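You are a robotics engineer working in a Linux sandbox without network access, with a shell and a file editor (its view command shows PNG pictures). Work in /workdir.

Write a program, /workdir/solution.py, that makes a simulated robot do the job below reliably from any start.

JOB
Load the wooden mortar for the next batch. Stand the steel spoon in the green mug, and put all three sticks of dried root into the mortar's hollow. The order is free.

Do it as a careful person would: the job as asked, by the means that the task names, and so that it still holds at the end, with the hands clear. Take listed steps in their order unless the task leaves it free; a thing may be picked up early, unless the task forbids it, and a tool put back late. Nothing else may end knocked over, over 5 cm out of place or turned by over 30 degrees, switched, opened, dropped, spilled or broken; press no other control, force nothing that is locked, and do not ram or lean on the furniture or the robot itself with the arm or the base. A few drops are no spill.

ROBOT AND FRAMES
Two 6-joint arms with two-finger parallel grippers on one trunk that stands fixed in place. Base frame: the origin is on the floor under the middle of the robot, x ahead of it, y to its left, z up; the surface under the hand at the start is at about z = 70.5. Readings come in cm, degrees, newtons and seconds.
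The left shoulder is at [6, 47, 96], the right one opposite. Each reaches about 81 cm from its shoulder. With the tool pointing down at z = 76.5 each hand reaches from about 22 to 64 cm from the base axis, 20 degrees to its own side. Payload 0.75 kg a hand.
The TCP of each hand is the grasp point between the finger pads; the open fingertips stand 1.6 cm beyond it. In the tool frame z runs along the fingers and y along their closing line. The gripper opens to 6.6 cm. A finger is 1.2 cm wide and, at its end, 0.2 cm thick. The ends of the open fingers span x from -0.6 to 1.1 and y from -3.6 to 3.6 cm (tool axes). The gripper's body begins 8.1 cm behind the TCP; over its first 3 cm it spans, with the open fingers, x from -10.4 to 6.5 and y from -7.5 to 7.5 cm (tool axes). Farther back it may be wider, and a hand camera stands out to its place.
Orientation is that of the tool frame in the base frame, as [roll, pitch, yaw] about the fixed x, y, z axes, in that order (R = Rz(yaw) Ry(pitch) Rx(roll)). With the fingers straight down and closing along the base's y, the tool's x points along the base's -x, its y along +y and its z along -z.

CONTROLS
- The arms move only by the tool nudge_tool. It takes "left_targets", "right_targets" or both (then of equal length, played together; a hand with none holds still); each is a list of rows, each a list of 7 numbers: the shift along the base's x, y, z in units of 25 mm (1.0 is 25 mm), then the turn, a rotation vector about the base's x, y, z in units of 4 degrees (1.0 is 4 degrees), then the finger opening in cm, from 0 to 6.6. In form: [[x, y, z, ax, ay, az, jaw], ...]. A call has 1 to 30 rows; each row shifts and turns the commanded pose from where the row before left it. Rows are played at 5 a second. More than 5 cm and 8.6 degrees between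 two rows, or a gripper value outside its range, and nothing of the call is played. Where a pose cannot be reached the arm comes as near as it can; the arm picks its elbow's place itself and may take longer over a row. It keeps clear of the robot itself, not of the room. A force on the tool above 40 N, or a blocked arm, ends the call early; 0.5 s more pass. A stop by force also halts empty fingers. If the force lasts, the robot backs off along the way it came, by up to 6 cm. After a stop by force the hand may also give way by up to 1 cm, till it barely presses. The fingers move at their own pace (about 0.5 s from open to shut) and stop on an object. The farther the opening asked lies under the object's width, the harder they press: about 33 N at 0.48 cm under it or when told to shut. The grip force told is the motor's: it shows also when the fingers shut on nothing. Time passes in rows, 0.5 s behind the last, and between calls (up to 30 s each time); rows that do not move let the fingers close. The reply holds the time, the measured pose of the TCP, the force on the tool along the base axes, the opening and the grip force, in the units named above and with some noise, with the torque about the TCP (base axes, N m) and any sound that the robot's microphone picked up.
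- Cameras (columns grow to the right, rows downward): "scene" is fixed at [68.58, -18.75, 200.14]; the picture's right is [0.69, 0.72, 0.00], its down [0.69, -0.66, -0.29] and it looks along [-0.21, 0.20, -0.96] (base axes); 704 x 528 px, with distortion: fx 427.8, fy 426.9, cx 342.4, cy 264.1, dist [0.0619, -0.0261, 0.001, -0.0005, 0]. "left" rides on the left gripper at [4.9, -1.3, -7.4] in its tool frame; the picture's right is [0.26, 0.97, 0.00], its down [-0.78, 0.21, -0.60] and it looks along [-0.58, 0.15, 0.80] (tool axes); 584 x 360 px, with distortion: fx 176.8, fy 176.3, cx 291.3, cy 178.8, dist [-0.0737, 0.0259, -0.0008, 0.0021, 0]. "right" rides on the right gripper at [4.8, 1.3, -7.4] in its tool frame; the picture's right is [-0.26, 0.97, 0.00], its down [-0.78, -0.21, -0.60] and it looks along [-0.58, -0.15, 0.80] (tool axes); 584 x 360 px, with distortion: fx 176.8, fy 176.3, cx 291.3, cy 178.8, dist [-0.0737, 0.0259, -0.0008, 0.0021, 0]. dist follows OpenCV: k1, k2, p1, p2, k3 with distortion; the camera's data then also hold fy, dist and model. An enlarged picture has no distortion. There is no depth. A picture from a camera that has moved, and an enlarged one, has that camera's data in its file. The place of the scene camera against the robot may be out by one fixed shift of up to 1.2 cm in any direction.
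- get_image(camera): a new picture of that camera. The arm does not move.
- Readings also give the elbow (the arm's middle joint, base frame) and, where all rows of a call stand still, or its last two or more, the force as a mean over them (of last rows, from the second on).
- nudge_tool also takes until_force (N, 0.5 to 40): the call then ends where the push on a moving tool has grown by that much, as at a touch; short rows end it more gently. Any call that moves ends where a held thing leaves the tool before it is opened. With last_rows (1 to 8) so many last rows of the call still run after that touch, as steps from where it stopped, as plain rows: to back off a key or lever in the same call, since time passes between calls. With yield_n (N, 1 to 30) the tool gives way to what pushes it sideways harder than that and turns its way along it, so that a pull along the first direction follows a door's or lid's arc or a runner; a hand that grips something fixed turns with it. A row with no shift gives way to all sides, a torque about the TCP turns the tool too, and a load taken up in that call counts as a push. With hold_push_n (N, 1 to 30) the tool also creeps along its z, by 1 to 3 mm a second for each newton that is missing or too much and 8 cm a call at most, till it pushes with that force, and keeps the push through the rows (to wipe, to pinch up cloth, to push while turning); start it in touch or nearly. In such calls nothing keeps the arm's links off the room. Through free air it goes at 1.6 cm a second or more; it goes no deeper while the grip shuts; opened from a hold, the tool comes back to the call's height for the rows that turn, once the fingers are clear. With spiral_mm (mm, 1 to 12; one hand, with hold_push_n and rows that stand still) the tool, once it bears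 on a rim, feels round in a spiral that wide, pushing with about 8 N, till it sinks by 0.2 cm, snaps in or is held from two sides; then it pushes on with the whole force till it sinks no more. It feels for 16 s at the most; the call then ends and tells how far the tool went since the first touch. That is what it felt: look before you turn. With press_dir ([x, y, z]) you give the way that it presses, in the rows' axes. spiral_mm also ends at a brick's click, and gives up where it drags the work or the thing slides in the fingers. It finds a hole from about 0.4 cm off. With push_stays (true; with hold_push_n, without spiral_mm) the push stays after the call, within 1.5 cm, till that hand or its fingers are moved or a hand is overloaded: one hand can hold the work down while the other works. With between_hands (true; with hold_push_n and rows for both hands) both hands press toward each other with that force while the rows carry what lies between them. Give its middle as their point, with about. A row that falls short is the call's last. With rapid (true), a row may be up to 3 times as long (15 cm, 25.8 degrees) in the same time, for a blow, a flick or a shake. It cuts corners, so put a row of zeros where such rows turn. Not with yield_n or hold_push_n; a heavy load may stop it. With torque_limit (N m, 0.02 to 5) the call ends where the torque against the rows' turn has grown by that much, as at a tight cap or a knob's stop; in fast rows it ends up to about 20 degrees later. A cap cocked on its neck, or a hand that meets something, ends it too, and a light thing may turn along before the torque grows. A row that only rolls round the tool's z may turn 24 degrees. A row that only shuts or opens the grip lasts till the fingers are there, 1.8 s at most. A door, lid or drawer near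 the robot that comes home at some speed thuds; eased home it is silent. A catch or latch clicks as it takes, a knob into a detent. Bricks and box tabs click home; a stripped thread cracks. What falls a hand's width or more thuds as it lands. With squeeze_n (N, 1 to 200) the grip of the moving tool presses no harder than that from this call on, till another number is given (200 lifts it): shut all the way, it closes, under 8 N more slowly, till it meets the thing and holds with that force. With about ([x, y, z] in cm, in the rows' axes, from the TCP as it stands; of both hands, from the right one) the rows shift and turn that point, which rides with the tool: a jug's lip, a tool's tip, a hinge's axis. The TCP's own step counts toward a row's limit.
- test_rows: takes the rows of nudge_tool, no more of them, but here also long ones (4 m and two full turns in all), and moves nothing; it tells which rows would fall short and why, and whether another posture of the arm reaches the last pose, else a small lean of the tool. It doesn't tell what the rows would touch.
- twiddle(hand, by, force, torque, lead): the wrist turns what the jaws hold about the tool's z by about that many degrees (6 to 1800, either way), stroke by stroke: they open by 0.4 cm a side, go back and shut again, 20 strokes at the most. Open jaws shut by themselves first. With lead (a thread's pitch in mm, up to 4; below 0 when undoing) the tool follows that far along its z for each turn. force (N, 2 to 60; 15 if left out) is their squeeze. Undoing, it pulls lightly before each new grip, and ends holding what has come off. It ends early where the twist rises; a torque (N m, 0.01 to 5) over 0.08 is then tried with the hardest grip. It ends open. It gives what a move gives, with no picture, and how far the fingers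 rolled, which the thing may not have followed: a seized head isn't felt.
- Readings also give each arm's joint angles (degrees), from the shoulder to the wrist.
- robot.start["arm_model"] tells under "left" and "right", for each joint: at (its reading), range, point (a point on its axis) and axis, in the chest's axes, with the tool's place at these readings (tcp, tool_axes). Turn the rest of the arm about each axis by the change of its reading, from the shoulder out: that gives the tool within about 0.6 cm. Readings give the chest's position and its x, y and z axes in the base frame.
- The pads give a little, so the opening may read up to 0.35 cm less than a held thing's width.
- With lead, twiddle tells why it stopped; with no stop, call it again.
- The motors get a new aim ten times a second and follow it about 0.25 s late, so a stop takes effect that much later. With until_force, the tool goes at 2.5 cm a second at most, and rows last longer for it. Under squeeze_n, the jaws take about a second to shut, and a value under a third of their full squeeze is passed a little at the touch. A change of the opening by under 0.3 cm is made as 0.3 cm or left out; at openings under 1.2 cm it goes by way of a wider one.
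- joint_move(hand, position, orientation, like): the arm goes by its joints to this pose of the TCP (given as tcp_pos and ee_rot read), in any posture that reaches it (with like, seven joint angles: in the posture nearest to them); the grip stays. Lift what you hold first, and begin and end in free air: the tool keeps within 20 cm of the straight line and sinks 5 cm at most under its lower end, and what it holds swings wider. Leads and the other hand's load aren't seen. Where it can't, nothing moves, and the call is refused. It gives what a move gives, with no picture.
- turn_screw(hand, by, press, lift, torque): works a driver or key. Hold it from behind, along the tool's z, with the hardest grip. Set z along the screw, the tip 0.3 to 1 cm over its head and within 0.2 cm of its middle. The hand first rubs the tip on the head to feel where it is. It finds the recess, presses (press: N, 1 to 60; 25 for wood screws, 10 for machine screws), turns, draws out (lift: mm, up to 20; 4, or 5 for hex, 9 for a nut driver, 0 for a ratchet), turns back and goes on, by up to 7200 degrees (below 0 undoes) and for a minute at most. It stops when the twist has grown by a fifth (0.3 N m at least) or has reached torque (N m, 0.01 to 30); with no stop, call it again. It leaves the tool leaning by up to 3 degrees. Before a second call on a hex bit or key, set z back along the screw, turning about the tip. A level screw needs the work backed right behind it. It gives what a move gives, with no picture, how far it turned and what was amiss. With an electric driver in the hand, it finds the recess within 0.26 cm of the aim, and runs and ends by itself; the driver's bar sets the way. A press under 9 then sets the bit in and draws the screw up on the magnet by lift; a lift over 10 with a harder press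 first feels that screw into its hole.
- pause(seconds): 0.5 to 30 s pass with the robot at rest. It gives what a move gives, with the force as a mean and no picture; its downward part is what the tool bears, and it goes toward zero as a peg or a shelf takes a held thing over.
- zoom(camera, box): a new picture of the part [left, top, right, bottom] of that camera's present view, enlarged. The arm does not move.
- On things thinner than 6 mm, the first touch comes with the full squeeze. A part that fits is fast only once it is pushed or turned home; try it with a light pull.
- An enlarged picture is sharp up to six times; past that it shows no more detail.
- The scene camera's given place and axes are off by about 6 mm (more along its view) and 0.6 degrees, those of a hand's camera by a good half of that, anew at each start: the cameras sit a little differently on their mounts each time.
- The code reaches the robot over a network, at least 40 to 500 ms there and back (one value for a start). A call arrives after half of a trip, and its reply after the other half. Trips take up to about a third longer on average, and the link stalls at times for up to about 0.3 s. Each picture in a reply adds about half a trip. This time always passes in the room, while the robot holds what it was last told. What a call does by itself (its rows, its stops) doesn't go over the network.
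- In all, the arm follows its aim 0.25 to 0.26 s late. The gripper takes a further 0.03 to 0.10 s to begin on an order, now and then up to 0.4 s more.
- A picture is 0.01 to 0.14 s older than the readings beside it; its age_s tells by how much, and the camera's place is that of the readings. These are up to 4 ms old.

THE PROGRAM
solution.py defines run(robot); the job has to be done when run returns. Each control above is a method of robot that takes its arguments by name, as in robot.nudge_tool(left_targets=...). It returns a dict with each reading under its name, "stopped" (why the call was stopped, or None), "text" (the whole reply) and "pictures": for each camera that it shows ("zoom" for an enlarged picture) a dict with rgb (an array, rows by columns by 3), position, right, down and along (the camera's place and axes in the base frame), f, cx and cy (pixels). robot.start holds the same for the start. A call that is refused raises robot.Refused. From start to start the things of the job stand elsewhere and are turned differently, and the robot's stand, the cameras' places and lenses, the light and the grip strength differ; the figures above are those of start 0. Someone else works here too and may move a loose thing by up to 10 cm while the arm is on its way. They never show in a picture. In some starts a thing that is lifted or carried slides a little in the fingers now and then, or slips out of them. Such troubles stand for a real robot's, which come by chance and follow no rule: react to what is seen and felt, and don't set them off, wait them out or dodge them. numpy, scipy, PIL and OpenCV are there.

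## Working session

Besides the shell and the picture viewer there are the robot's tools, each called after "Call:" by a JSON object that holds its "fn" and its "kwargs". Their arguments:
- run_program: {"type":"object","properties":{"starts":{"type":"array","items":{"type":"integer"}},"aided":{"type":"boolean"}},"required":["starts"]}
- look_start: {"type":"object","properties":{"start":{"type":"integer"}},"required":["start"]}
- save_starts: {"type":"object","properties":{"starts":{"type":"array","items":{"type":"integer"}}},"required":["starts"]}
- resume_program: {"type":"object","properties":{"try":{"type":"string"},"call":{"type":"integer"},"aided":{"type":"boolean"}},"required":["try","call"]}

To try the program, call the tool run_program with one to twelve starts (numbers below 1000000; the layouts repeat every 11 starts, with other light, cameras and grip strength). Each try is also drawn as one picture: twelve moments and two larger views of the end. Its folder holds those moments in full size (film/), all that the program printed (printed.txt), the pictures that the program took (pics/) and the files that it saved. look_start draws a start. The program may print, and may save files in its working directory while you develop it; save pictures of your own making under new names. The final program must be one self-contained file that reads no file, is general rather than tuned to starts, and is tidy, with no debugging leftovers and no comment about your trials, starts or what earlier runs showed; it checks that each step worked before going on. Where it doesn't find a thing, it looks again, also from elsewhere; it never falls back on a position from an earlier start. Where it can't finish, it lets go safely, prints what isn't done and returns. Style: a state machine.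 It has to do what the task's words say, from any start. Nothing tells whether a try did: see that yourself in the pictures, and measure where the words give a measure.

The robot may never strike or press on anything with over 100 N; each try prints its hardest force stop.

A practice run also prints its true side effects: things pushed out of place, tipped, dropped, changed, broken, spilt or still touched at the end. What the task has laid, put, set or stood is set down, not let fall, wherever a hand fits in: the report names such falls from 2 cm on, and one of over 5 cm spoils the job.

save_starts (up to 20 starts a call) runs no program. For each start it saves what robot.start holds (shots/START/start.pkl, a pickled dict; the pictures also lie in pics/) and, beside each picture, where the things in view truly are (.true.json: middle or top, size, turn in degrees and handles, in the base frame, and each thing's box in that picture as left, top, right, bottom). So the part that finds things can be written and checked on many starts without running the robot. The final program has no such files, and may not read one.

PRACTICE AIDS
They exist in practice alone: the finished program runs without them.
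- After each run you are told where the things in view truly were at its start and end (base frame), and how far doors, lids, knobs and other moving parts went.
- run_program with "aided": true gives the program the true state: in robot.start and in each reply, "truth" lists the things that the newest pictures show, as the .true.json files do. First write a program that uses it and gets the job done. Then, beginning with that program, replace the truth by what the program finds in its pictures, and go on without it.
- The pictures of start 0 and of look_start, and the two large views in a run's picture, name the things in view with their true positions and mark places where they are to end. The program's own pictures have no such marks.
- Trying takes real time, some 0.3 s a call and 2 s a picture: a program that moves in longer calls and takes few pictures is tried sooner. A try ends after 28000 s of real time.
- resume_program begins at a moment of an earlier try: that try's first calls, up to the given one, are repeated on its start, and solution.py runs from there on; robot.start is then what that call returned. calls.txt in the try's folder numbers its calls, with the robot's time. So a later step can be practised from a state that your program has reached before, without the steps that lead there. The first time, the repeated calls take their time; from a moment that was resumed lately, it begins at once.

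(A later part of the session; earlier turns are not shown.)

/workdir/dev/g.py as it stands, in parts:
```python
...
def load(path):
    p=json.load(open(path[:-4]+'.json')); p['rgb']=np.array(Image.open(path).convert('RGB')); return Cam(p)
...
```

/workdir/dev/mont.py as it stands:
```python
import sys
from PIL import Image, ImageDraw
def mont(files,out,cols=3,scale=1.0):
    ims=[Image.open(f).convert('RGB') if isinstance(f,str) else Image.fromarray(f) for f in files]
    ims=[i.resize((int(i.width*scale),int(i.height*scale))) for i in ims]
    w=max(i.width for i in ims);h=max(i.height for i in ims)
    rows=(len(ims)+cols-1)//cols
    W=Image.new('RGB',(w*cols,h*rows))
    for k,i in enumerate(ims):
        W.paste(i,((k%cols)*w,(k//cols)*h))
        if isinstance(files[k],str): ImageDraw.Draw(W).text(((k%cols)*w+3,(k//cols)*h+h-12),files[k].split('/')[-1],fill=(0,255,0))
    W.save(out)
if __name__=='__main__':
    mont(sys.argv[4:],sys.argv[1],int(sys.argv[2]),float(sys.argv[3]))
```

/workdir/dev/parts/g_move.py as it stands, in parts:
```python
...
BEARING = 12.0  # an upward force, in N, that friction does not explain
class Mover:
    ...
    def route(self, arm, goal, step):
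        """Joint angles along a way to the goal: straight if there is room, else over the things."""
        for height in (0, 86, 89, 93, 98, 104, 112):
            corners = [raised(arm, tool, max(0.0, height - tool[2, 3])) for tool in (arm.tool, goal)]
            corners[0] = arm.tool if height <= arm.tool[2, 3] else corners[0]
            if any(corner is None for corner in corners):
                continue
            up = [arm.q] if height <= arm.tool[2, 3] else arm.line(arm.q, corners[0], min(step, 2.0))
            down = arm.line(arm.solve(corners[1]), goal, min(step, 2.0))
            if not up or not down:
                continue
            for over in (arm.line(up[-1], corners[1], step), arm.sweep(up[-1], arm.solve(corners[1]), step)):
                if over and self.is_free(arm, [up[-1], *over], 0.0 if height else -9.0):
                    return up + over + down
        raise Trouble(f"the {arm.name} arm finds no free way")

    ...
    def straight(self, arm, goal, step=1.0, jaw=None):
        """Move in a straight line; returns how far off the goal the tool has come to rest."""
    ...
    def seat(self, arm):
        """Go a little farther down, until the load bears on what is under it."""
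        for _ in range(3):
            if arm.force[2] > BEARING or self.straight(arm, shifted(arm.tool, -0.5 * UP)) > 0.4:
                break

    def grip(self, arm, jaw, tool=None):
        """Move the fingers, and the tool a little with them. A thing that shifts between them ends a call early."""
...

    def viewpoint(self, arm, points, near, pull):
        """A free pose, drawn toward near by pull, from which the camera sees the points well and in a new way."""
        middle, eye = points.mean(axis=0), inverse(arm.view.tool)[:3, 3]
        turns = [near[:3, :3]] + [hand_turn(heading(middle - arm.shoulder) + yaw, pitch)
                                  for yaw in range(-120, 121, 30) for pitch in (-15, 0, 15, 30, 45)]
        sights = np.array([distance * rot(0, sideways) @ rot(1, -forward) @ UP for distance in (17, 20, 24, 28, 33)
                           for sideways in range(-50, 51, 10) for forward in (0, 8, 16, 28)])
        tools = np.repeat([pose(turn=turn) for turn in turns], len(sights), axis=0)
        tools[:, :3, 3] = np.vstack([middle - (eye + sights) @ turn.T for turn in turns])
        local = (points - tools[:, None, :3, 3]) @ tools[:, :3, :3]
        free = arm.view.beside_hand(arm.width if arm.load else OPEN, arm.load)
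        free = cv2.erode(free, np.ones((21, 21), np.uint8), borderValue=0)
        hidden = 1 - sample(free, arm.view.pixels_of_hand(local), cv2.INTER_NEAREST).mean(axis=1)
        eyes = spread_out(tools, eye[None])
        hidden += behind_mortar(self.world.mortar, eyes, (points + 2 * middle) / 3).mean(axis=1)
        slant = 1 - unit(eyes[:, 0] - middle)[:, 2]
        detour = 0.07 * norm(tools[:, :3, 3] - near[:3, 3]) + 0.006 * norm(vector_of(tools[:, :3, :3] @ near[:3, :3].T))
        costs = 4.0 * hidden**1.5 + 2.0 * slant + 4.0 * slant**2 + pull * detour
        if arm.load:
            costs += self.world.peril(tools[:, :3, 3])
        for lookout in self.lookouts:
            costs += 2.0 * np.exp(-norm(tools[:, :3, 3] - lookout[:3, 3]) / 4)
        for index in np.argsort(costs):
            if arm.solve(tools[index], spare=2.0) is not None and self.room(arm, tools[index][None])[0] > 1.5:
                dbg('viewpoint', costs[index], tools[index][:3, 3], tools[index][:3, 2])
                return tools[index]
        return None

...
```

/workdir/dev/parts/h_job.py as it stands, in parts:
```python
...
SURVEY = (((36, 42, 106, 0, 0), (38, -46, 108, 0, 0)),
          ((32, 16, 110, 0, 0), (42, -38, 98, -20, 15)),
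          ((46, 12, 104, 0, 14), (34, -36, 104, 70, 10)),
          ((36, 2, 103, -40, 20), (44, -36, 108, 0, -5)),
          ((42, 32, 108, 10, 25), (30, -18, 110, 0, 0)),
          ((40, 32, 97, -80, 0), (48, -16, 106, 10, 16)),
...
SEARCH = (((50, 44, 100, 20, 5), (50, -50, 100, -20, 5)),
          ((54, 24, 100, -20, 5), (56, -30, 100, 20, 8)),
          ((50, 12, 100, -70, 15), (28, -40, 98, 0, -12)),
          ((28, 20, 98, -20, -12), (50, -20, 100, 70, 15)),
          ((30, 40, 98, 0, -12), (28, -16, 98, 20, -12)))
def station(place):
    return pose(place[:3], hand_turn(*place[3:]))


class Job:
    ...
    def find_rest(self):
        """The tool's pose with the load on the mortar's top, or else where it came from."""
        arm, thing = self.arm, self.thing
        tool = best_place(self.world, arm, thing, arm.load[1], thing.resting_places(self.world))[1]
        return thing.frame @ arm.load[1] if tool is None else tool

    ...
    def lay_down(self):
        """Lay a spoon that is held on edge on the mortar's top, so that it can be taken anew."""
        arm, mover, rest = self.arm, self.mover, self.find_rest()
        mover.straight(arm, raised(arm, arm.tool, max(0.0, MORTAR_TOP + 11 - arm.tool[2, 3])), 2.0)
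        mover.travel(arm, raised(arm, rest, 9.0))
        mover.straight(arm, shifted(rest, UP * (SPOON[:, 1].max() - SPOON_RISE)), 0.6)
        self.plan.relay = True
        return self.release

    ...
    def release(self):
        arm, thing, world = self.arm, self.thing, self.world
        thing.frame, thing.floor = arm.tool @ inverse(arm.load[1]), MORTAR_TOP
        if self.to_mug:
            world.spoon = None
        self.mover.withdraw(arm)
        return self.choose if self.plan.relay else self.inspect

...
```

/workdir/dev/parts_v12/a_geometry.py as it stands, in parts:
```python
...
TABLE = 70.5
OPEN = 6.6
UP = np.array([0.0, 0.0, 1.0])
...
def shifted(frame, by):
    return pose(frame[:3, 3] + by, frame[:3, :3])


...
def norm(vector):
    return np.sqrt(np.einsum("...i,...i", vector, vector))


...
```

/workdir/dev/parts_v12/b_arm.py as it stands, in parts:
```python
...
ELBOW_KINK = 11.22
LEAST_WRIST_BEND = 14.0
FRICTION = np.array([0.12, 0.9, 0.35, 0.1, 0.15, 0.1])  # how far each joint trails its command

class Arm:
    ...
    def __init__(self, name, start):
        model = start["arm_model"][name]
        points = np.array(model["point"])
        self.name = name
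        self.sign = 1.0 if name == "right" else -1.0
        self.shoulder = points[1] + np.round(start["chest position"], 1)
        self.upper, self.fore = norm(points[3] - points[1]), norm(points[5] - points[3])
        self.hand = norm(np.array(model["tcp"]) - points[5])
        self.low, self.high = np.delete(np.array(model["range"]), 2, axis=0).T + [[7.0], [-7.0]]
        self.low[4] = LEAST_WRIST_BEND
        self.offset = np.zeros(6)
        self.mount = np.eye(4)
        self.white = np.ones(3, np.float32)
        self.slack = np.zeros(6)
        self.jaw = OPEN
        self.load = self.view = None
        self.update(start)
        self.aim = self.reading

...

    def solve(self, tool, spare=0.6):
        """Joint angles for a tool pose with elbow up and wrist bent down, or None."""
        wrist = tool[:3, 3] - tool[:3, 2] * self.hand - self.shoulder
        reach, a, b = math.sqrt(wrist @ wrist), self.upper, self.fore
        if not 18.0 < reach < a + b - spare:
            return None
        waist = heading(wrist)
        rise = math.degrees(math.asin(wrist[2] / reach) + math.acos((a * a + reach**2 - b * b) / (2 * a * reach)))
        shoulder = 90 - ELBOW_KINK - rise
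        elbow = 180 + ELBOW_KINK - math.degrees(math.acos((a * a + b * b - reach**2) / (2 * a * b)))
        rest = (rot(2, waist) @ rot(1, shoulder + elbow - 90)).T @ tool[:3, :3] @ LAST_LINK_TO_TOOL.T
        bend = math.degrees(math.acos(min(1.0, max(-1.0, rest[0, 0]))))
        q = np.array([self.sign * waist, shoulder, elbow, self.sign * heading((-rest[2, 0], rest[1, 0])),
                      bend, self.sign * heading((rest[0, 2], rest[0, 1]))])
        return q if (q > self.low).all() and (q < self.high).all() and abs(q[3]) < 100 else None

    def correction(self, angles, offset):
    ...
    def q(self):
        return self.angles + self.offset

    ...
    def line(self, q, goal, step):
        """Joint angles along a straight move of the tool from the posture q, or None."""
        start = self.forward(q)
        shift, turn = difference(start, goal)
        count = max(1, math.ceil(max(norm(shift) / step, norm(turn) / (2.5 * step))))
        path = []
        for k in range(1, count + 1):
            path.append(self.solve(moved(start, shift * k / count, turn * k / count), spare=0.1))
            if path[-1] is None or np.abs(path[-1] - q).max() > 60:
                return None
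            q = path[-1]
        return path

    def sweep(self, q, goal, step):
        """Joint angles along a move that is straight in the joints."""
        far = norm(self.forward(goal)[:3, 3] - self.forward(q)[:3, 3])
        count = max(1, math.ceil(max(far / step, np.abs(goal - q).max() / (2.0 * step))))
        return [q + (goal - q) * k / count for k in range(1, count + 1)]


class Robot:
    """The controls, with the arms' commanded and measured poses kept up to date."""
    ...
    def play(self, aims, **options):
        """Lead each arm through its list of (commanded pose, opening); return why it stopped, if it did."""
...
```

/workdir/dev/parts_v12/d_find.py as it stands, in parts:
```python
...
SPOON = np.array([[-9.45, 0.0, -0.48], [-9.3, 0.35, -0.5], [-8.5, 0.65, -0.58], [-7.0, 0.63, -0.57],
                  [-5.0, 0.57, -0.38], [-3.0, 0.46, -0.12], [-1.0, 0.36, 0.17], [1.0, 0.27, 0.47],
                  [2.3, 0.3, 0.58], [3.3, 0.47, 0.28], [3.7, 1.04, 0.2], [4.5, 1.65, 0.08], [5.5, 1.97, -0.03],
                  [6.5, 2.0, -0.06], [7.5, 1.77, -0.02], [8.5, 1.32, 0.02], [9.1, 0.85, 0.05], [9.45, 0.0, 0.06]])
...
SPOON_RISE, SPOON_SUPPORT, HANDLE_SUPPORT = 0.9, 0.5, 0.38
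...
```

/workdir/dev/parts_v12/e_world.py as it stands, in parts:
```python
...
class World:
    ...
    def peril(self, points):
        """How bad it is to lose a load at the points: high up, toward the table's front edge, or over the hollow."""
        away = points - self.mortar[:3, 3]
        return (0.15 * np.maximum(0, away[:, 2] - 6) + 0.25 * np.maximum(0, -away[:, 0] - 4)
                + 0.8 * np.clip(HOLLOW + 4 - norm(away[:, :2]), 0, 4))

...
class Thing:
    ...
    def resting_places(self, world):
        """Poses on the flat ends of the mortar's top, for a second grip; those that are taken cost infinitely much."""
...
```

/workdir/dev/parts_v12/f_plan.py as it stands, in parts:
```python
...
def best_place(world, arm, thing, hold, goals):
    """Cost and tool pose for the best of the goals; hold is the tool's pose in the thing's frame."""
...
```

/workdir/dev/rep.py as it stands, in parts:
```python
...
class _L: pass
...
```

```bash
cd /workdir; cat dev/parts/e_world* dev/parts/f_plan*
```

```text
# -------------------------------------------------------------------------------------- room

WORK_AREA = np.array([18.0, -74.0]), np.array([84.0, 64.0])
STICKS = 3
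STAND = pose((-4.0, 0.0, 43.0)), np.array([21.0, 60.0, 40.0])
# Rail, motor, bracket, camera and wrist in the right tool's axes: lowest and highest corner.
HAND_BOXES = (((-1.8, -7.5, -10.2), (1.8, 7.5, -7.8)), ((-6.5, -2.2, -13.5), (2.0, 2.2, -9.8)),
              ((-11.0, -2.2, -14.0), (-6.5, 2.2, -9.8)), ((3.5, 0.3, -9.5), (6.4, 2.5, -7.3)),
              ((-3.5, -2.5, -22.0), (1.3, 2.5, -13.5)))


def box_distance(local, half):
    gap = np.abs(local) - half
    return norm(np.maximum(gap, 0)) + np.minimum(gap.max(-1), 0)


def post_distance(points, top, radius):
    gap = np.stack([norm(points[..., :2] - top[:2]) - radius, points[..., 2] - top[2]], -1)
    return norm(np.maximum(gap, 0)) + np.minimum(gap.max(-1), 0)


def rod_distance(points, start, end, radius):
    along = np.clip((points - start) @ (end - start) / ((end - start) @ (end - start)), 0, 1)
    return norm(points - start - along[..., None] * (end - start)) - radius


def mortar_distance(local):
    return np.maximum(box_distance(local + 10 * UP, np.append(MORTAR_HALF, 10.0)), HOLLOW - norm(local - 0.3 * UP))


def mug_distance(local, with_spoon):
    if with_spoon:
        return post_distance(local, 10 * UP, 9.5)
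    handle = box_distance(local - [4.0, 0, -5.5], [MUG_HANDLE - 4.0, 0.8, 4.5])
    return np.minimum(post_distance(local, np.zeros(3), MUG_RADIUS), handle)


@functools.cache
def hand_points(sign, jaw):
    """Points on the hand in the tool's axes, but for the fingertips, and the room that each needs."""
    fingers = []
    for z in (0.6, -0.4, -1.5, -2.5, -3.6, -5.2, -6.5):
        low, high, inner, outer = (np.interp(-z, -FINGER_SECTIONS[:, 0], values) for values in FINGER_SECTIONS.T[1:])
        fingers += [(x, side * (jaw / 2 + y), z) for side in (-1, 1) for x in (low, high) for y in (inner, outer)]
    body = [point for low, high in HAND_BOXES for point in itertools.product(
        *(np.linspace(a, b, 2 + int((b - a) / 3.1)) for a, b in zip(low, high)))]
    points = np.vstack([fingers, body]) * [1, sign, 1]
    return points, np.interp(-points[:, 2], [-0.6, 6.0], [0.3, 1.0])


class World:
    """What is known of the things on the table."""

    def __init__(self):
        self.mortar = self.mug = self.spoon = None
        self.standing = False
        self.tubs, self.sticks, self.laid, self.failed_grips = [], [], [], []

    def undone(self):
        parts = [] if self.standing else ["the spoon does not stand in the mug"]
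        return parts + [f"only {len(self.laid)} of the sticks are in the hollow"] * (len(self.laid) < STICKS)

    def take_stock(self, views):
        """Find all things anew in the pictures of a survey; tells whether none is missing."""
        if not self.see_mortar(views, WORK_AREA):
            return False
        for arm in {view.arm for view in views}:
            balance_colours(arm, views, self.mortar)
        self.mug, self.tubs = find_mug(views, WORK_AREA), find_tubs(views)
        seen = self.mug is not None and spoon_stands(views, self.mug)
        self.spoon = None if seen else self.lying_spoon(views)
        self.standing = seen or (self.standing and self.mug is not None and self.spoon is None)
        surfaces = (MORTAR_TOP, around(self.mortar, 28)), (TABLE, WORK_AREA)
        self.sticks = [Stick(frame, floor) for floor, area in surfaces
                       for frame in find_sticks(views, area, floor, self.mortar)]
        rest = max(0, STICKS - len(self.sticks))
        self.laid = [stick for stick in self.laid if stick_is_laid(views, self.mortar, stick.frame)][:rest]
        while len(self.laid) < rest:
            frame = find_laid_stick(views, self.mortar, [stick.frame for stick in self.laid])
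            if frame is None:
                break
            self.laid.append(self.stick_in_hollow(frame))
        return self.mug is not None and bool(self.standing or self.spoon) and len(self.sticks + self.laid) >= STICKS

    def see_mortar(self, views, area):
        found = find_mortar(views, area, self.mortar)
        if found is not None:
            for stick in self.laid:
                stick.frame = shifted(stick.frame, (found - self.mortar)[:3, 3])
            self.mortar = found
        return found is not None

    def see_mug(self, views, area):
        """A single picture shows the handle poorly, so a mug that has not moved keeps its yaw."""
        found = find_mug(views, area)
        if found is not None:
            self.mug = pose(found[:3, 3], (self.mug if norm((found - self.mug)[:3, 3]) < 1.5 else found)[:3, :3])
        return found is not None

    def stick_in_hollow(self, frame):
        """A stick at that place in the hollow, as low as what is there lets it lie."""
        above = pose(np.append(frame[:2, 3], MORTAR_TOP), rot(2, heading(frame[:, 0])))
        rest = self.lowered(above[None], Stick.points, None, 0.6)[0]
        return Stick(rest, rest[2, 3] - STICK_HALF[2])

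    def spoon_candidates(self, views):
        """Support, pose and floor of what may be the spoon. Far from the mug the pestle may pass for it."""
        yield *find_spoon(views, around(self.mortar, 30), MORTAR_TOP, self.mortar), MORTAR_TOP
        yield *find_spoon_in_hollow(views, self.mortar), MORTAR_TOP
        if self.mug is not None:
            yield *find_spoon(views, around(self.mug, 28), TABLE, self.mortar), TABLE
        support, frame = find_spoon(views, WORK_AREA, TABLE, self.mortar)
        yield support - 0.08, frame, TABLE

    def lying_spoon(self, views):
        best, spoon = SPOON_SUPPORT, None
        for support, frame, floor in self.spoon_candidates(views):
            if support > best:
                best, spoon = support, Spoon(frame, min(floor, frame[2, 3] - SPOON_RISE))
            if best > SPOON_SUPPORT + 0.1:
                break
        return spoon

    def obstacles(self, but):
        """Middle, radius and distance function of everything except the thing named by but."""
        yield STAND[0], 65.0, lambda points: box_distance(apply(inverse(STAND[0]), points), STAND[1])
        for top, radius in self.tubs:
            yield pose(top), radius + 1.5, lambda points: post_distance(points, top + UP, radius + 1.5)
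        if self.mortar is not None:
            yield self.mortar, 22.0, lambda points: mortar_distance(apply(inverse(self.mortar), points))
        if self.mug is not None:
            yield self.mug, 9.0, lambda points: mug_distance(apply(inverse(self.mug), points), self.spoon is None)
        for thing in [self.spoon, *self.sticks, *self.laid]:
            if thing and thing is not but:
                yield thing.frame, 10.0, thing.distance

    def distance(self, points, but=None):
        """Distance of points from the table and from what is on it, up to some cm."""
        flat = points.reshape(-1, 3)
        nearest, low, high = points[..., 2] - TABLE, flat[:, :2].min(axis=0), flat[:, :2].max(axis=0)
        for frame, radius, distance in self.obstacles(but):
            if norm(frame[:2, 3] - np.clip(frame[:2, 3], low, high)) < radius + 5:
                nearest = np.minimum(nearest, distance(points))
        return nearest

    def clearance(self, arm, tools, jaws, but=None):
        """For each tool pose, the room that the hand has beyond what it needs; that of the fingers counts most."""
        shapes = [hand_points(arm.sign, round(float(jaw), 1)) for jaw in np.broadcast_to(jaws, len(tools))]
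        points, needed = np.array([shape[0] for shape in shapes]), shapes[0][1]
        room = self.distance(spread_out(tools, points), but) - needed
        return (room * np.interp(-points[0, :, 2], [-0.6, 4.0], [4.0, 1.0])).min(axis=1)

    def peril(self, points):
        """How bad it is to lose a load at the points: high up, toward the table's front edge, or over the hollow."""
        away = points - self.mortar[:3, 3]
        return (0.15 * np.maximum(0, away[:, 2] - 6) + 0.25 * np.maximum(0, -away[:, 0] - 4)
                + 0.8 * np.clip(HOLLOW + 4 - norm(away[:, :2]), 0, 4))

    def lowered(self, frames, points, but, overlap=0.0):
        """The poses let down until the points rest on something."""
        frames = frames.copy()
        for _ in range(12):
            frames[:, 2, 3] -= self.distance(spread_out(frames, points), but).min(axis=1) + overlap
        return frames


# ------------------------------------------------------------------------------------- things

@dataclass
class Grip:
    """A way to hold or to rake a thing: the tool's pose against the thing, and the opening to come in with."""
    tool: np.ndarray
    jaw: float
    cost: float
    rakes: bool = False


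class Thing:
    """Something to be carried that lies on a level surface; x runs along it."""

    def __init__(self, frame, floor):
        self.frame, self.floor = frame, floor

    def is_held(self, arm):
        return self.widths[0] < arm.width < self.widths[1]

    @property
    def footprint(self):
        return pose(np.append(self.frame[:2, 3], self.floor), rot(2, heading(self.frame[:, 0])))

    @property
    def stance(self):
        """The frame in which its grips are given."""
        return pose(self.frame[:3, 3], self.footprint[:3, :3])

    def grip(self, station, turn, jaw, cost):
        """The grip with the thing's middle line between the pads and the fingertips just off the surface."""
        tips = np.vstack([(FINGER[0] + [0, self.width / 2, 0]) * [1, side, 1] for side in (-1, 1)])
        height = self.floor + self.tip_gap - (tips @ turn[2]).min() - self.frame[2, 3]
        beside = self.pinch_point(station) - turn[:, 0] * FINGERTIP[0]
        return Grip(pose(beside + turn[:, 2] * (height - beside[2]) / turn[2, 2], turn), jaw, cost)

    def rakes(self, side):
        """Ways to set both fingertips on its back, or better just behind it, in order to pull it to that side."""
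        found = []
        for facing, pitch in itertools.product((-90, 90), range(-40, 41, 10)):
            turn = hand_turn(facing, pitch)
            lowest = min(FINGER[0, ::2] @ turn.T, key=lambda corner: corner[2])
            for station, behind in itertools.product((-4.0, -2.0, 0.0, 2.0), (0.0, 0.5, 1.0)):
                tip = np.array([station, -side * behind * (self.width / 2 + 0.5), self.back - 0.7 - 0.5 * behind])
                cost = 1 + 0.1 * abs(station) + 0.01 * abs(pitch) - behind
                found.append(Grip(pose(tip - lowest, turn), 4.0, cost, rakes=True))
        return found

    def tool(self, grip):
        return (self.footprint if grip.rakes else self.stance) @ grip.tool

    def entry(self, grip):
        """The pose for the open fingers: higher by as much as the lower finger sinks when they open."""
        tool = self.tool(grip)
        return shifted(tool, UP * abs(tool[2, 1]) * (grip.jaw - self.width) / 2)

    def resting_places(self, world):
        """Poses on the flat ends of the mortar's top, for a second grip; those that are taken cost infinitely much."""
        face = rot(0, 180 * (self.frame[2, 2] < 0))
        frames = np.array([world.mortar @ pose((side * x, y, self.rise), rot(2, yaw + turn) @ face)
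                           for side in (-1, 1) for x, y, yaw in self.end_places for turn in (0, 180)])
        room = world.distance(spread_out(frames, self.points) + 1.5 * UP, self).min(axis=1)
        return frames, np.where(room > 1.2, 0.0, np.inf)


class Stick(Thing):
    name = "stick of root"
    width, widths = 2.7, (1.5, 4.0)
    reach, rise, back, tip_gap = 6.0, STICK_HALF[2], 2 * STICK_HALF[2], 0.25
    end_places = [*((14.0, y, 90) for y in (-5.5, -3, 0, 3, 5.5)),
                  (12.5, 7, 135), (12.5, -7, 45), (11.5, 8.5, 0), (11.5, -8.5, 0)]
    points = np.array([(x, y, z) for x in np.linspace(-4.8, 4.8, 7)
                       for y, z in ((-1.4, -0.5), (-0.6, -1.15), (0.6, -1.15), (1.4, -0.5))])

    def distance(self, points):
        return box_distance(apply(inverse(self.frame), points), STICK_HALF - 0.8) - 0.8

    def pinch_point(self, station):
        return np.array([station, 0.0, 0.0])

    def grips(self):
        return [self.grip(station, hand_turn(facing, pitch, roll), jaw,
                          0.06 * station**2 + 0.01 * abs(pitch) + 0.05 * abs(roll) + 0.3 * (6.0 - jaw))
                for station in (-3.0, -1.5, 0.0, 1.5, 3.0) for facing in (0, 180) for pitch in (-28, -14, 0, 14, 24, 34)
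                for roll in (-30, -20, -10, 0, 10, 20, 30) for jaw in (6.0, 4.4)]

    def goals(self, world):
        """Resting poses in the hollow, and their cost: the farther a stick could still slide down, the worse."""
        frames = np.array([pose(world.mortar[:3, 3], rot(2, yaw)) @ pose((x, y, 2.0)) for yaw in range(0, 360, 12)
                           for x in (-2.0, -1.0, 0.0, 1.0, 2.0) for y in (-4.0, -3.0, -1.5, 0.0, 1.5, 3.0, 4.0)])
        frames = world.lowered(frames, self.points, self)
        rise = frames[:, 2, 3] - frames[:, 2, 3].min()
        return frames[rise < 1.6], 0.8 * rise[rise < 1.6]

    def seen_again(self, view, world, radius):
        """The stick's pose in a new picture; its neighbours are put right too where they have moved."""
        found = find_sticks([view], around(self.frame, radius + 8), self.floor, world.mortar)
        known = [stick for stick in world.sticks if stick.floor == self.floor]
        apart = np.array([[min(norm((frame - stick.frame)[:3, 3]), 13.0) for frame in found] for stick in known])
        own = None
        for i, j in zip(*linear_sum_assignment(np.sqrt(apart))):
            frame = found[j] @ pose(turn=rot(2, 180 * (found[j][:3, 0] @ known[i].frame[:3, 0] < 0)))
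            if known[i] is self and apart[i, j] < 13.0:
                own = frame
            elif 2.5 < apart[i, j] < 13.0:
                known[i].frame = frame
        return own


class Spoon(Thing):
    name = "spoon"
    width, widths, on_edge = 0.8, (0.08, 1.6), 0.45
    reach, rise, back, tip_gap = 9.0, SPOON_RISE, 1.1, 0.05
    end_places = [(13.8, y, 90) for y in (-1.0, 0.0, 1.0)]
    points = np.vstack([SPOON[::2], SPOON[::2] * [1, -1, 1], [[6.3, 0, -0.9]]])

    def distance(self, points):
        handle, neck, bowl = apply(self.frame, [[-9.0, 0, -0.3], [5.5, 0, 0], [7.5, 0, 0]])
        return np.minimum(rod_distance(points, handle, neck, 0.7), rod_distance(points, neck, bowl, 2.0))

    @property
    def stance(self):
        """The spoon rests on one side of its bowl. The fingers tilt with it, or the thin handle rolls between them."""
        return self.frame @ pose(turn=rot(0, 180 * (self.frame[2, 2] < 0)))

    def pinch_point(self, station):
        return np.array([station, 0.0, np.sign(self.frame[2, 2]) * np.interp(station, SPOON[:, 0], SPOON[:, 2])])

    def grips(self):
        """Leaning toward the handle's end spares the wrist later; facing that end, the camera sees the bowl."""
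        return [self.grip(station, hand_turn(facing, lean if facing == 0 else -lean, roll), 3.6,
                          0.02 * abs(lean - 34) + 0.08 * abs(roll) + 1.0 * (facing == 0) + 0.3 * abs(station + 2))
                for station in (1.0, -2.0, -3.0, -5.0, -7.0) for facing in (0, 180)
                for lean in (-34, -22, -10, 0, 10, 18, 26, 34) for roll in (-35, -24, -14, -7, 0, 7, 14, 24, 35)]

    def goals(self, world):
        """Poses in the mug with the bowl's tip on its floor, leaning as the spoon will when let go."""
        frames = spoons_in_mug(world.mug, range(0, 360, 10), (19, 24), (0, 180))
        return frames, 5.0 * (frames[:, 2, 0] - frames[:, 2, 0].min())

    def seen_again(self, view, world, radius):
        """The spoon's pose in a new picture, which shows better than a survey which way up it lies."""
        guesses = [self.frame]
        if abs(self.frame[2, 0]) < 0.12:
            guesses += [self.footprint @ pose(SPOON_RISE * UP, rot(0, roll)) for roll in SPOON_ROLLS]
        fits = [fit_outline(SPOON_OUTLINE, guess, [view], (0.4, 0.4, 0, 4, 0, 2)) for guess in guesses]
        dbg('again', np.array([fit[0] for fit in fits]))
        if max(support for support, _ in fits) < SPOON_SUPPORT + 0.1:
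            fits.append(find_spoon([view], around(self.frame, radius + 10), self.floor, world.mortar))
        support, frame = max(fits, key=lambda fit: fit[0])
        return frame if support > SPOON_SUPPORT else None


# ---------------------------------------------------------------------------------- planning

HIGHEST_COST, RELAY_COST, AWKWARD_COST = 7.0, 1.6, 2.6
OVER_MUG = 11.0  # the spoon goes straight down by so much


@dataclass
class Plan:
    """Which arm takes a thing how, and whether it only lays it ready for a second grip."""
    arm: Arm = None
    grip: Grip = None
    relay: bool = False
    cost: float = math.inf
    stroke: tuple = None  # shift and turn of the hand, if it rakes


def raised(arm, tool, by):
    """The pose higher by so much, drawn toward the shoulder near full reach, where friction feels like a blow."""
    inward = unit((arm.shoulder - tool[:3, 3]) * [1, 1, 0])
    poses = [shifted(tool, UP * by + inward * pull) for pull in np.arange(0, 0.35 * by + 0.1, 0.5)]
    easy = (higher for higher in poses if arm.solve(higher, spare=min(2.5, 0.3 * by)) is not None)
    return next(easy, poses[-1] if arm.solve(poses[-1]) is not None else None)


def ranked(world, arm, thing, tools, jaws, costs):
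    """Yield cost and index of the tool poses that are free and within reach, the best first."""
    spare = arm.upper + arm.fore - norm(tools[:, :3, 3] - tools[:, :3, 2] * arm.hand - arm.shoulder)
    costs = costs + np.where(spare > 1.0, 0.15 * np.maximum(0, 4.0 - spare), np.inf)
    jaws, order, waiting = np.broadcast_to(jaws, len(tools)), np.argsort(costs)[:np.isfinite(costs).sum()], []
    for first in range(0, len(order), 24):
        batch = order[first:first + 24]
        for index, room in zip(batch, world.clearance(arm, tools[batch], jaws[batch], thing)):
            q = arm.solve(tools[index]) if room > 0 else None
            if q is not None and q[4] > LEAST_WRIST_BEND + 8 and raised(arm, tools[index], 9.0) is not None:
                heapq.heappush(waiting, (costs[index] + 0.7 * max(0, 1.5 - room) + 0.002 * abs(q[5]), index))
        while waiting and (first + 24 >= len(order) or waiting[0][0] <= costs[order[first + 24]]):
            yield heapq.heappop(waiting)


def picks(world, arm, thing, grips):
    """Like ranked, for grips; those that resemble one that has failed come later."""
    tools = np.array([thing.entry(grip) for grip in grips])
    costs = np.array([grip.cost for grip in grips])
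    for failed in world.failed_grips:
        costs += 0.8 * np.exp(-norm(tools[:, :3, 3] - failed[:3, 3]) / 3 - 2 * norm(tools[:, :3, 2] - failed[:3, 2]))
    return ranked(world, arm, thing, tools, [grip.jaw for grip in grips], costs)


def best_place(world, arm, thing, hold, goals):
    """Cost and tool pose for the best of the goals; hold is the tool's pose in the thing's frame."""
    frames, costs = goals
    for cost, index in ranked(world, arm, thing, frames @ hold, thing.width + 1.4, costs):
        tool, upright = frames[index] @ hold, frames[index][2, 0] < -0.5
        if not upright or arm.solve(shifted(tool, OVER_MUG * UP), spare=2.5) is not None:
            return cost, tool
    return math.inf, None


def best_plan(world, arm, thing, goals, relay=False):
    best, grips = Plan(), thing.grips()
    for cost, index in picks(world, arm, thing, grips):
        if cost >= best.cost or cost > HIGHEST_COST:
            break
        cost += best_place(world, arm, thing, inverse(thing.frame) @ thing.tool(grips[index]), goals)[0]
        if cost < best.cost:
            best = Plan(arm, grips[index], relay, cost)
    return best


def relay_goals(world, robot, thing):
    """The places on the mortar's top from which an arm can finish with a new grip, and what that costs."""
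    frames, taken = thing.resting_places(world)
    goals, laid = thing.goals(world), type(thing)(frames[0], MORTAR_TOP)
    costs = np.full(len(frames), np.inf)
    for taker, grip in itertools.product(robot.arms, sorted(laid.grips(), key=lambda grip: grip.cost)[:30]):
        hold = inverse(laid.frame) @ laid.tool(grip)
        finish = best_place(world, taker, thing, hold, goals)[0]
        for cost, index in ranked(world, taker, thing, frames @ hold, grip.jaw, taken + grip.cost + finish):
            costs[index] = min(costs[index], cost)
    return frames, costs


def pulls(world, thing, side):
    """Gain and shift of the free ways by which a thing could be raked to that side, the best first."""
    def cramped(points):
        """Only what is tall hinders a grip, so the room is taken at some height."""
        return np.maximum(0.0, 9.0 - world.distance(points + 9.0 * UP, thing))

    middle, body = apply(thing.footprint, (-1.0, 0, 0)), apply(thing.frame, thing.points) + 1.5 * UP
    table_edge = min(body[:, 0].min(), apply(world.mortar, rectangle(MORTAR_HALF))[:, 0].min() + 3.0)
    found = []
    for length, angle in itertools.product((3.0, 5.0, 7.0, 9.0), range(-45, 46, 15)):
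        pull = length * side * rot(2, angle) @ thing.footprint[:3, 1]
        way = body + np.linspace(0, 1, 5)[:, None, None] * pull
        room = world.distance(way, thing).min(axis=1)
        if room.min() >= min(room[0], 0.8) and way[-1, :, 0].min() >= table_edge:
            found.append((cramped(middle) - cramped(middle + pull) - 0.2 * length - 0.02 * abs(angle), pull))
    return sorted(found, key=lambda option: -option[0])


def rake_plan(world, robot, thing):
    """The best way to rake a thing away from a wall. The plan has no grip if nothing is to be gained."""
    best = Plan(cost=0.0)
    for side, arm in itertools.product((-1, 1), robot.arms):
        rakes, ways = thing.rakes(side), pulls(world, thing, side)
        for cost, index in itertools.islice(picks(world, arm, thing, rakes), 8):
            start = thing.entry(rakes[index])
            for (gain, pull), righting in itertools.product(ways, (0.0, 0.5, 1.0)):
                total, turn = cost + 0.5 * righting - gain, righting * np.degrees(np.cross(UP, start[:3, 2]))
                if total < best.cost:
                    shift = pull + (np.eye(3) - turn_of(turn)) @ start[:3, :3] @ FINGERTIP
                    tools = np.array([moved(start, share * shift, share * turn) for share in (0.3, 0.6, 1.0)])
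                    in_reach = arm.solve(tools[-1], spare=2.5) is not None
                    if in_reach and world.clearance(arm, tools, OPEN, thing).min() > 0:
                        best = Plan(arm, rakes[index], False, total, (shift, turn))
    return best


def make_plan(world, robot, thing):
    """The best way to bring a thing to its goal, in one go if that is not too tight; None if there is none."""
    easiest = min(next(picks(world, arm, thing, thing.grips()), [math.inf])[0] for arm in robot.arms)
    if easiest > AWKWARD_COST and thing.floor < TABLE + 2:
        plan = rake_plan(world, robot, thing)
        if plan.grip:
            return plan
    goals = thing.goals(world)
    plan = min((best_plan(world, arm, thing, goals) for arm in robot.arms), key=lambda plan: plan.cost)
    if plan.cost > 2 * RELAY_COST:
        goals = relay_goals(world, robot, thing)
        relay = min((best_plan(world, arm, thing, goals, relay=True) for arm in robot.arms), key=lambda plan: plan.cost)
        plan = relay if relay.cost + RELAY_COST < plan.cost else plan
    return plan if plan.grip else None
```

```bash
cd /workdir; cat dev/bspoon.sh dev/spoononly.py dev/t44.py dev/t43.py dev/logger.py; python3 - <<'E'
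import pickle
s=pickle.load(open('shots/0/start.pkl','rb')) if __import__('os').path.exists('shots/0/start.pkl') else None
print(s['arm_model']['left']['range'] if s else __import__('os').listdir('shots'))
E
```

```text
#!/bin/bash
cd /workdir; (cat dev/parts/*.py dev/logger.py; sed "s/HOLD_P/$1/;s/TILT_P/${2:-None}/g" dev/spoononly.py) > solution.py; python3 -m py_compile solution.py && wc -l solution.py


# dev only: end after the spoon; hold it for a while first
_choose=Job.choose; _carry=Job.carry
def choose(self): return None if self.world.standing else _choose(self)
def carry(self):
    if HOLD_P and not getattr(self,'waited',0):
        self.waited=1
        for k in range(3):
            self.robot.pause(5.0); self.robot.picture(self.arm)
            t=[t for t in _LOG.calls[-1][2].get('truth') or [] if 'spoon' in t['name']]
            dbg('HOLD',self.arm.width,t and (t[0]['tilt'],t[0]['foot_top_z']),'hand roll',round(math.degrees(math.asin(self.arm.tool[2,1]))))
    return _carry(self)
Job.choose=choose; Job.carry=carry
if TILT_P is not None:
    Spoon.stance=property(lambda self: Thing.stance.fget(self)@pose(turn=rot(0,TILT_P)))
exec(open('/workdir/dev/rep.py').read())
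d='/workdir/runs/'+sys.argv[1]
calls=pickle.load(open(d+'/log.pkl','rb')); l=_L(); l.start=calls[0][2]; robot=Robot(l)
cal,m=pickle.load(open(d+'/cal.pkl','rb'))
for a,(o,mo,w) in zip(robot.arms,cal): a.offset=o
a=robot.left; print(a.low,a.high,a.upper+a.fore,a.hand)
for n in map(int,sys.argv[2:]):
    robot.note(calls[n][2]); T=a.tool
    print(n,T[:3,3],a.q,'spare %.2f'%(a.upper+a.fore-norm(T[:3,3]-T[:3,2]*a.hand-a.shoulder)),'fk',a.forward(a.q)[:3,3],[raised(a,T,b) is not None for b in(0,2,4,8,12)],[bool(raised(a,T,b) is not None and a.line(a.q,raised(a,T,b),2.0)) for b in(0,2,4,8,12)])
# how far do sticks sink after release
exec(open('/workdir/dev/rep.py').read())
dbg=lambda *a:None
out=[]
for d in runs(20,99):
    calls=pickle.load(open(d+'/log.pkl','rb')); l=_L(); l.start=calls[0][2]; robot=Robot(l)
    cal,m=pickle.load(open(d+'/cal.pkl','rb'))
    for a,(o,mo,w) in zip(robot.arms,cal): a.offset=o
    held={}; known={}; pend=None; k=0
    for n,(name,kw,r) in enumerate(calls[1:],1):
        before={a:(a.tool,a.width,a.force) for a in robot.arms}
        if 'left_tcp_pos' in r: robot.note(r)
        S=[t for t in r.get('truth') or [] if 'stick' in t['name']]
        if S: last=S
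        if pend and S:
            p,F,wd=pend; t=min(S,key=lambda t:norm((np.array(t['centre'])-p)*[1,1,0.5])); k+=1
            out.append((p[2]-t['centre'][2],d[-11:],n,k,p-m[:3,3]*[1,1,0],np.array(t['centre'])-m[:3,3]*[1,1,0],F[2],wd)); pend=None
        if name!='nudge_tool': continue
        for a in robot.arms:
            rows=kw.get(a.name+'_targets')
            if not rows: continue
            if rows[0][6]==0 and before[a][1]>a.width+0.5 and a.width>1.5:
                t=min(last,key=lambda t:norm(np.array(t['centre'])-a.tool[:3,3])); held[a]=apply(inverse(a.tool),t['centre'])
            elif a in held and (rows[0][6]>0 or a.width<1):
                p=apply(before[a][0],held.pop(a))
                if a.width>1 and norm((p-m[:3,3])[:2])<8: pend=p,before[a][2],before[a][1]
print(len(out),np.percentile([o[0] for o in out],[0,10,50,90,97,100]))
for k in(1,2,3): print(k,np.percentile([o[0] for o in out if o[3]==k],[0,10,50,90,100]))
for o in sorted(out,key=lambda o:-o[0])[:14]: print('%.2f'%o[0],*o[1:])


import pickle as _pickle, time as _time, traceback as _tb
class _Log:
    def __init__(s, link):
        s.link=link; s.start=link.start; s.Refused=link.Refused; s.calls=[('start',{},link.start)]
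    def __getattr__(s,name):
        f=getattr(s.link,name)
        def call(**kw):
            r=f(**kw); s.calls.append((name,kw,r)); return r
        return call
_run=run
_NOTES=open('notes.txt','w')
_LOG=None
def dbg(*a):
    n=len(_LOG.calls)-1 if _LOG else 0
    with np.printoptions(precision=2,suppress=True,linewidth=200): print(f'[{n}]',*a,file=_NOTES,flush=True)
def run(link):
    global _LOG
    _LOG=L=_Log(link); t=_time.process_time()
    try: _run(L)
    finally:
        dbg('cpu',_time.process_time()-t)
        _pickle.dump(L.calls,open('log.pkl','wb'))
[[-175.0, 175.0], [-104.0, 70.0], [0.0, 0.0], [2.0, 178.0], [-175.0, 175.0], [-105.0, 126.0], [-175.0, 175.0]]
```

```bash
cd /workdir; python3 - <<'E'
import re
def sub(f,a,b):
    p='dev/parts/'+f; s=open(p).read(); assert s.count(a)==1,(f,a,s.count(a)); open(p,'w').write(s.replace(a,b))
sub('b_arm.py','''LEAST_WRIST_BEND = 14.0
''','''LEAST_WRIST_BEND, MOST_FOREARM_ROLL = 7.0, 107.0
PLAN_MARGIN, MOVE_MARGIN = 8.0, 1.0  # how far the joints keep from their limits at a goal, and on the way
''')
sub('b_arm.py','''        self.low, self.high = np.delete(np.array(model["range"]), 2, axis=0).T + [[7.0], [-7.0]]
        self.low[4] = LEAST_WRIST_BEND
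''','''        self.low, self.high = np.delete(np.array(model["range"]), 2, axis=0).T
        self.low[3], self.high[3], self.low[4] = -MOST_FOREARM_ROLL, MOST_FOREARM_ROLL, LEAST_WRIST_BEND
''')
sub('b_arm.py','def solve(self, tool, spare=0.6):','def solve(self, tool, spare=0.6, margin=PLAN_MARGIN):')
sub('b_arm.py','''        return q if (q > self.low).all() and (q < self.high).all() and abs(q[3]) < 100 else None
''','''        return q if np.minimum(q - self.offset - self.low, self.high - q + self.offset).min() > margin else None
''')
sub('b_arm.py','turn * k / count), spare=0.1))','turn * k / count), 0.1, MOVE_MARGIN))')
sub('f_plan.py','''    return next(easy, poses[-1] if arm.solve(poses[-1]) is not None else None)''',
'''    return next(easy, poses[-1] if arm.solve(poses[-1], margin=2 * MOVE_MARGIN) is not None else None)''')
sub('f_plan.py','q[4] > LEAST_WRIST_BEND + 8 and','q[4] > LEAST_WRIST_BEND + 15 and')
sub('g_move.py','''            down = arm.line(arm.solve(corners[1]), goal, min(step, 2.0))
''','''            above = arm.solve(corners[1], margin=MOVE_MARGIN)
            down = arm.line(above, goal, min(step, 2.0))
''')
sub('g_move.py','arm.sweep(up[-1], arm.solve(corners[1]), step)','arm.sweep(up[-1], above, step)')
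sub('g_move.py','''            if arm.force[2] > BEARING or self.straight(arm, shifted(arm.tool, -0.5 * UP)) > 0.4:
                break
''','''            lower = shifted(arm.tool, -0.5 * UP)
            if arm.force[2] > BEARING or not arm.line(arm.q, lower, 1.0) or self.straight(arm, lower) > 0.4:
                break
''')
sub('g_move.py','''    def viewpoint(self''','''    def let_go(self, arm):
        """The last resort: set the load down by feel right below the hand, open and rise."""
        self.robot.play({arm: [(shifted(arm.aim, (TABLE - arm.aim[2, 3]) * UP), 0.0)]}, until_force=BEARING)
        self.robot.play({arm: [(arm.aim, OPEN)] * 4})
        self.robot.play({arm: [(shifted(arm.aim, 12 * UP), OPEN)]})
        arm.load = None

    def viewpoint(self''')
sub('h_job.py','''                break
        print(''','''                break
        if self.arm and self.arm.load:
            self.mover.let_go(self.arm)
        print(''')
sub('h_job.py','''        arm, thing = self.arm, self.thing
        tool = best_place(self.world, arm, thing, arm.load[1], thing.resting_places(self.world))[1]
''','''        arm, thing, world = self.arm, self.thing, self.world
        frames, taken = thing.resting_places(world)
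        tool = best_place(world, arm, thing, arm.load[1], (frames, taken + world.peril(frames[:, :3, 3])))[1]
''')
sub('h_job.py','''        mover.straight(arm, shifted(rest, UP * (SPOON[:, 1].max() - SPOON_RISE)), 0.6)
''','''        mover.straight(arm, rest, 0.6)
        mover.seat(arm)
        mover.grip(arm, 1.5)  # it topples between the fingers and cannot roll away
''')
E
grep -n "LEAST_WRIST\|\.solve(" dev/parts/*.py; ./build.sh; python3 - <<'E'
import pickle,glob,numpy as np
o=[]
for f in glob.glob('/workdir/runs/02*/cal.pkl'):
    cal,m=pickle.load(open(f,'rb'))
    o+=[c[0] for c in cal]
o=np.array(o); print(len(o),o.min(0).round(1),o.max(0).round(1))
E
```

```text
dev/parts/b_arm.py:7:LEAST_WRIST_BEND, MOST_FOREARM_ROLL = 7.0, 107.0
dev/parts/b_arm.py:24:        self.low[3], self.high[3], self.low[4] = -MOST_FOREARM_ROLL, MOST_FOREARM_ROLL, LEAST_WRIST_BEND
dev/parts/b_arm.py:98:            path.append(self.solve(moved(start, shift * k / count, turn * k / count), 0.1, MOVE_MARGIN))
dev/parts/c_view.py:186:        x = x - np.linalg.solve(slopes.T @ slopes, slopes.T @ now)
dev/parts/f_plan.py:23:    easy = (higher for higher in poses if arm.solve(higher, spare=min(2.5, 0.3 * by)) is not None)
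dev/parts/f_plan.py:24:    return next(easy, poses[-1] if arm.solve(poses[-1], margin=2 * MOVE_MARGIN) is not None else None)
dev/parts/f_plan.py:35:            q = arm.solve(tools[index]) if room > 0 else None
dev/parts/f_plan.py:36:            if q is not None and q[4] > LEAST_WRIST_BEND + 15 and raised(arm, tools[index], 9.0) is not None:
dev/parts/f_plan.py:56:        if not upright or arm.solve(shifted(tool, OVER_MUG * UP), spare=2.5) is not None:
dev/parts/f_plan.py:115:                    in_reach = arm.solve(tools[-1], spare=2.5) is not None
dev/parts/g_move.py:44:            above = arm.solve(corners[1], margin=MOVE_MARGIN)
dev/parts/g_move.py:143:            if arm.solve(tools[index], spare=2.0) is not None and self.room(arm, tools[index][None])[0] > 1.5:
dev/parts/h_job.py:69:            paths = {arm: arm.sweep(arm.q, arm.solve(station(place)), 4.0) for arm, place in zip(arms, pair)}
dev/parts/h_job.py:122:        return norm(shift) < 1.5 and abs(turn[2]) < 12 and room > -0.6 and self.arm.solve(self.entry()) is not None
1749 solution.py
138 [-1.6 -0.5 -0.5 -4.6 -2.2 -4.5] [2.1 0.3 0.4 3.9 2.5 4.4]
```

```bash
cd /workdir; cat > dev/t45.py <<'E'
exec(open('/workdir/dev/rep.py').read())
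import glob
for f in sorted(glob.glob('/workdir/shots/*/start.pkl'))[:40:8]:
    l=_L(); l.start=pickle.load(open(f,'rb')); robot=Robot(l)
    ms=[]
    for pair in SURVEY+SEARCH:
        for a,p in zip(robot.arms,pair):
            q=a.solve(station(p),margin=-50); ms.append((round(np.minimum(q-a.low,a.high-q).min(),1),int(np.minimum(q-a.low,a.high-q).argmin()),round(a.upper+a.fore-norm(station(p)[:3,3]-station(p)[:3,2]*a.hand-a.shoulder),1)))
    print(f[-20:],robot.left.shoulder,sorted(ms)[:4],min(m[2] for m in ms))
E
OMP_NUM_THREADS=1 python3 dev/t45.py
```

```text
ir/shots/0/start.pkl [ 6. 47. 96.] [(np.float64(24.4), 4, np.float64(8.5)), (np.float64(25.6), 4, np.float64(7.8)), (np.float64(27.5), 4, np.float64(9.9)), (np.float64(33.2), 4, np.float64(15.3))] 3.7
r/shots/16/start.pkl [ 6. 47. 96.] [(np.float64(24.4), 4, np.float64(8.4)), (np.float64(25.6), 4, np.float64(7.8)), (np.float64(27.5), 4, np.float64(9.9)), (np.float64(33.2), 4, np.float64(15.3))] 3.7
ir/shots/6/start.pkl [ 6. 47. 96.] [(np.float64(24.4), 4, np.float64(8.5)), (np.float64(25.6), 4, np.float64(7.7)), (np.float64(27.5), 4, np.float64(9.9)), (np.float64(33.2), 4, np.float64(15.3))] 3.7
```

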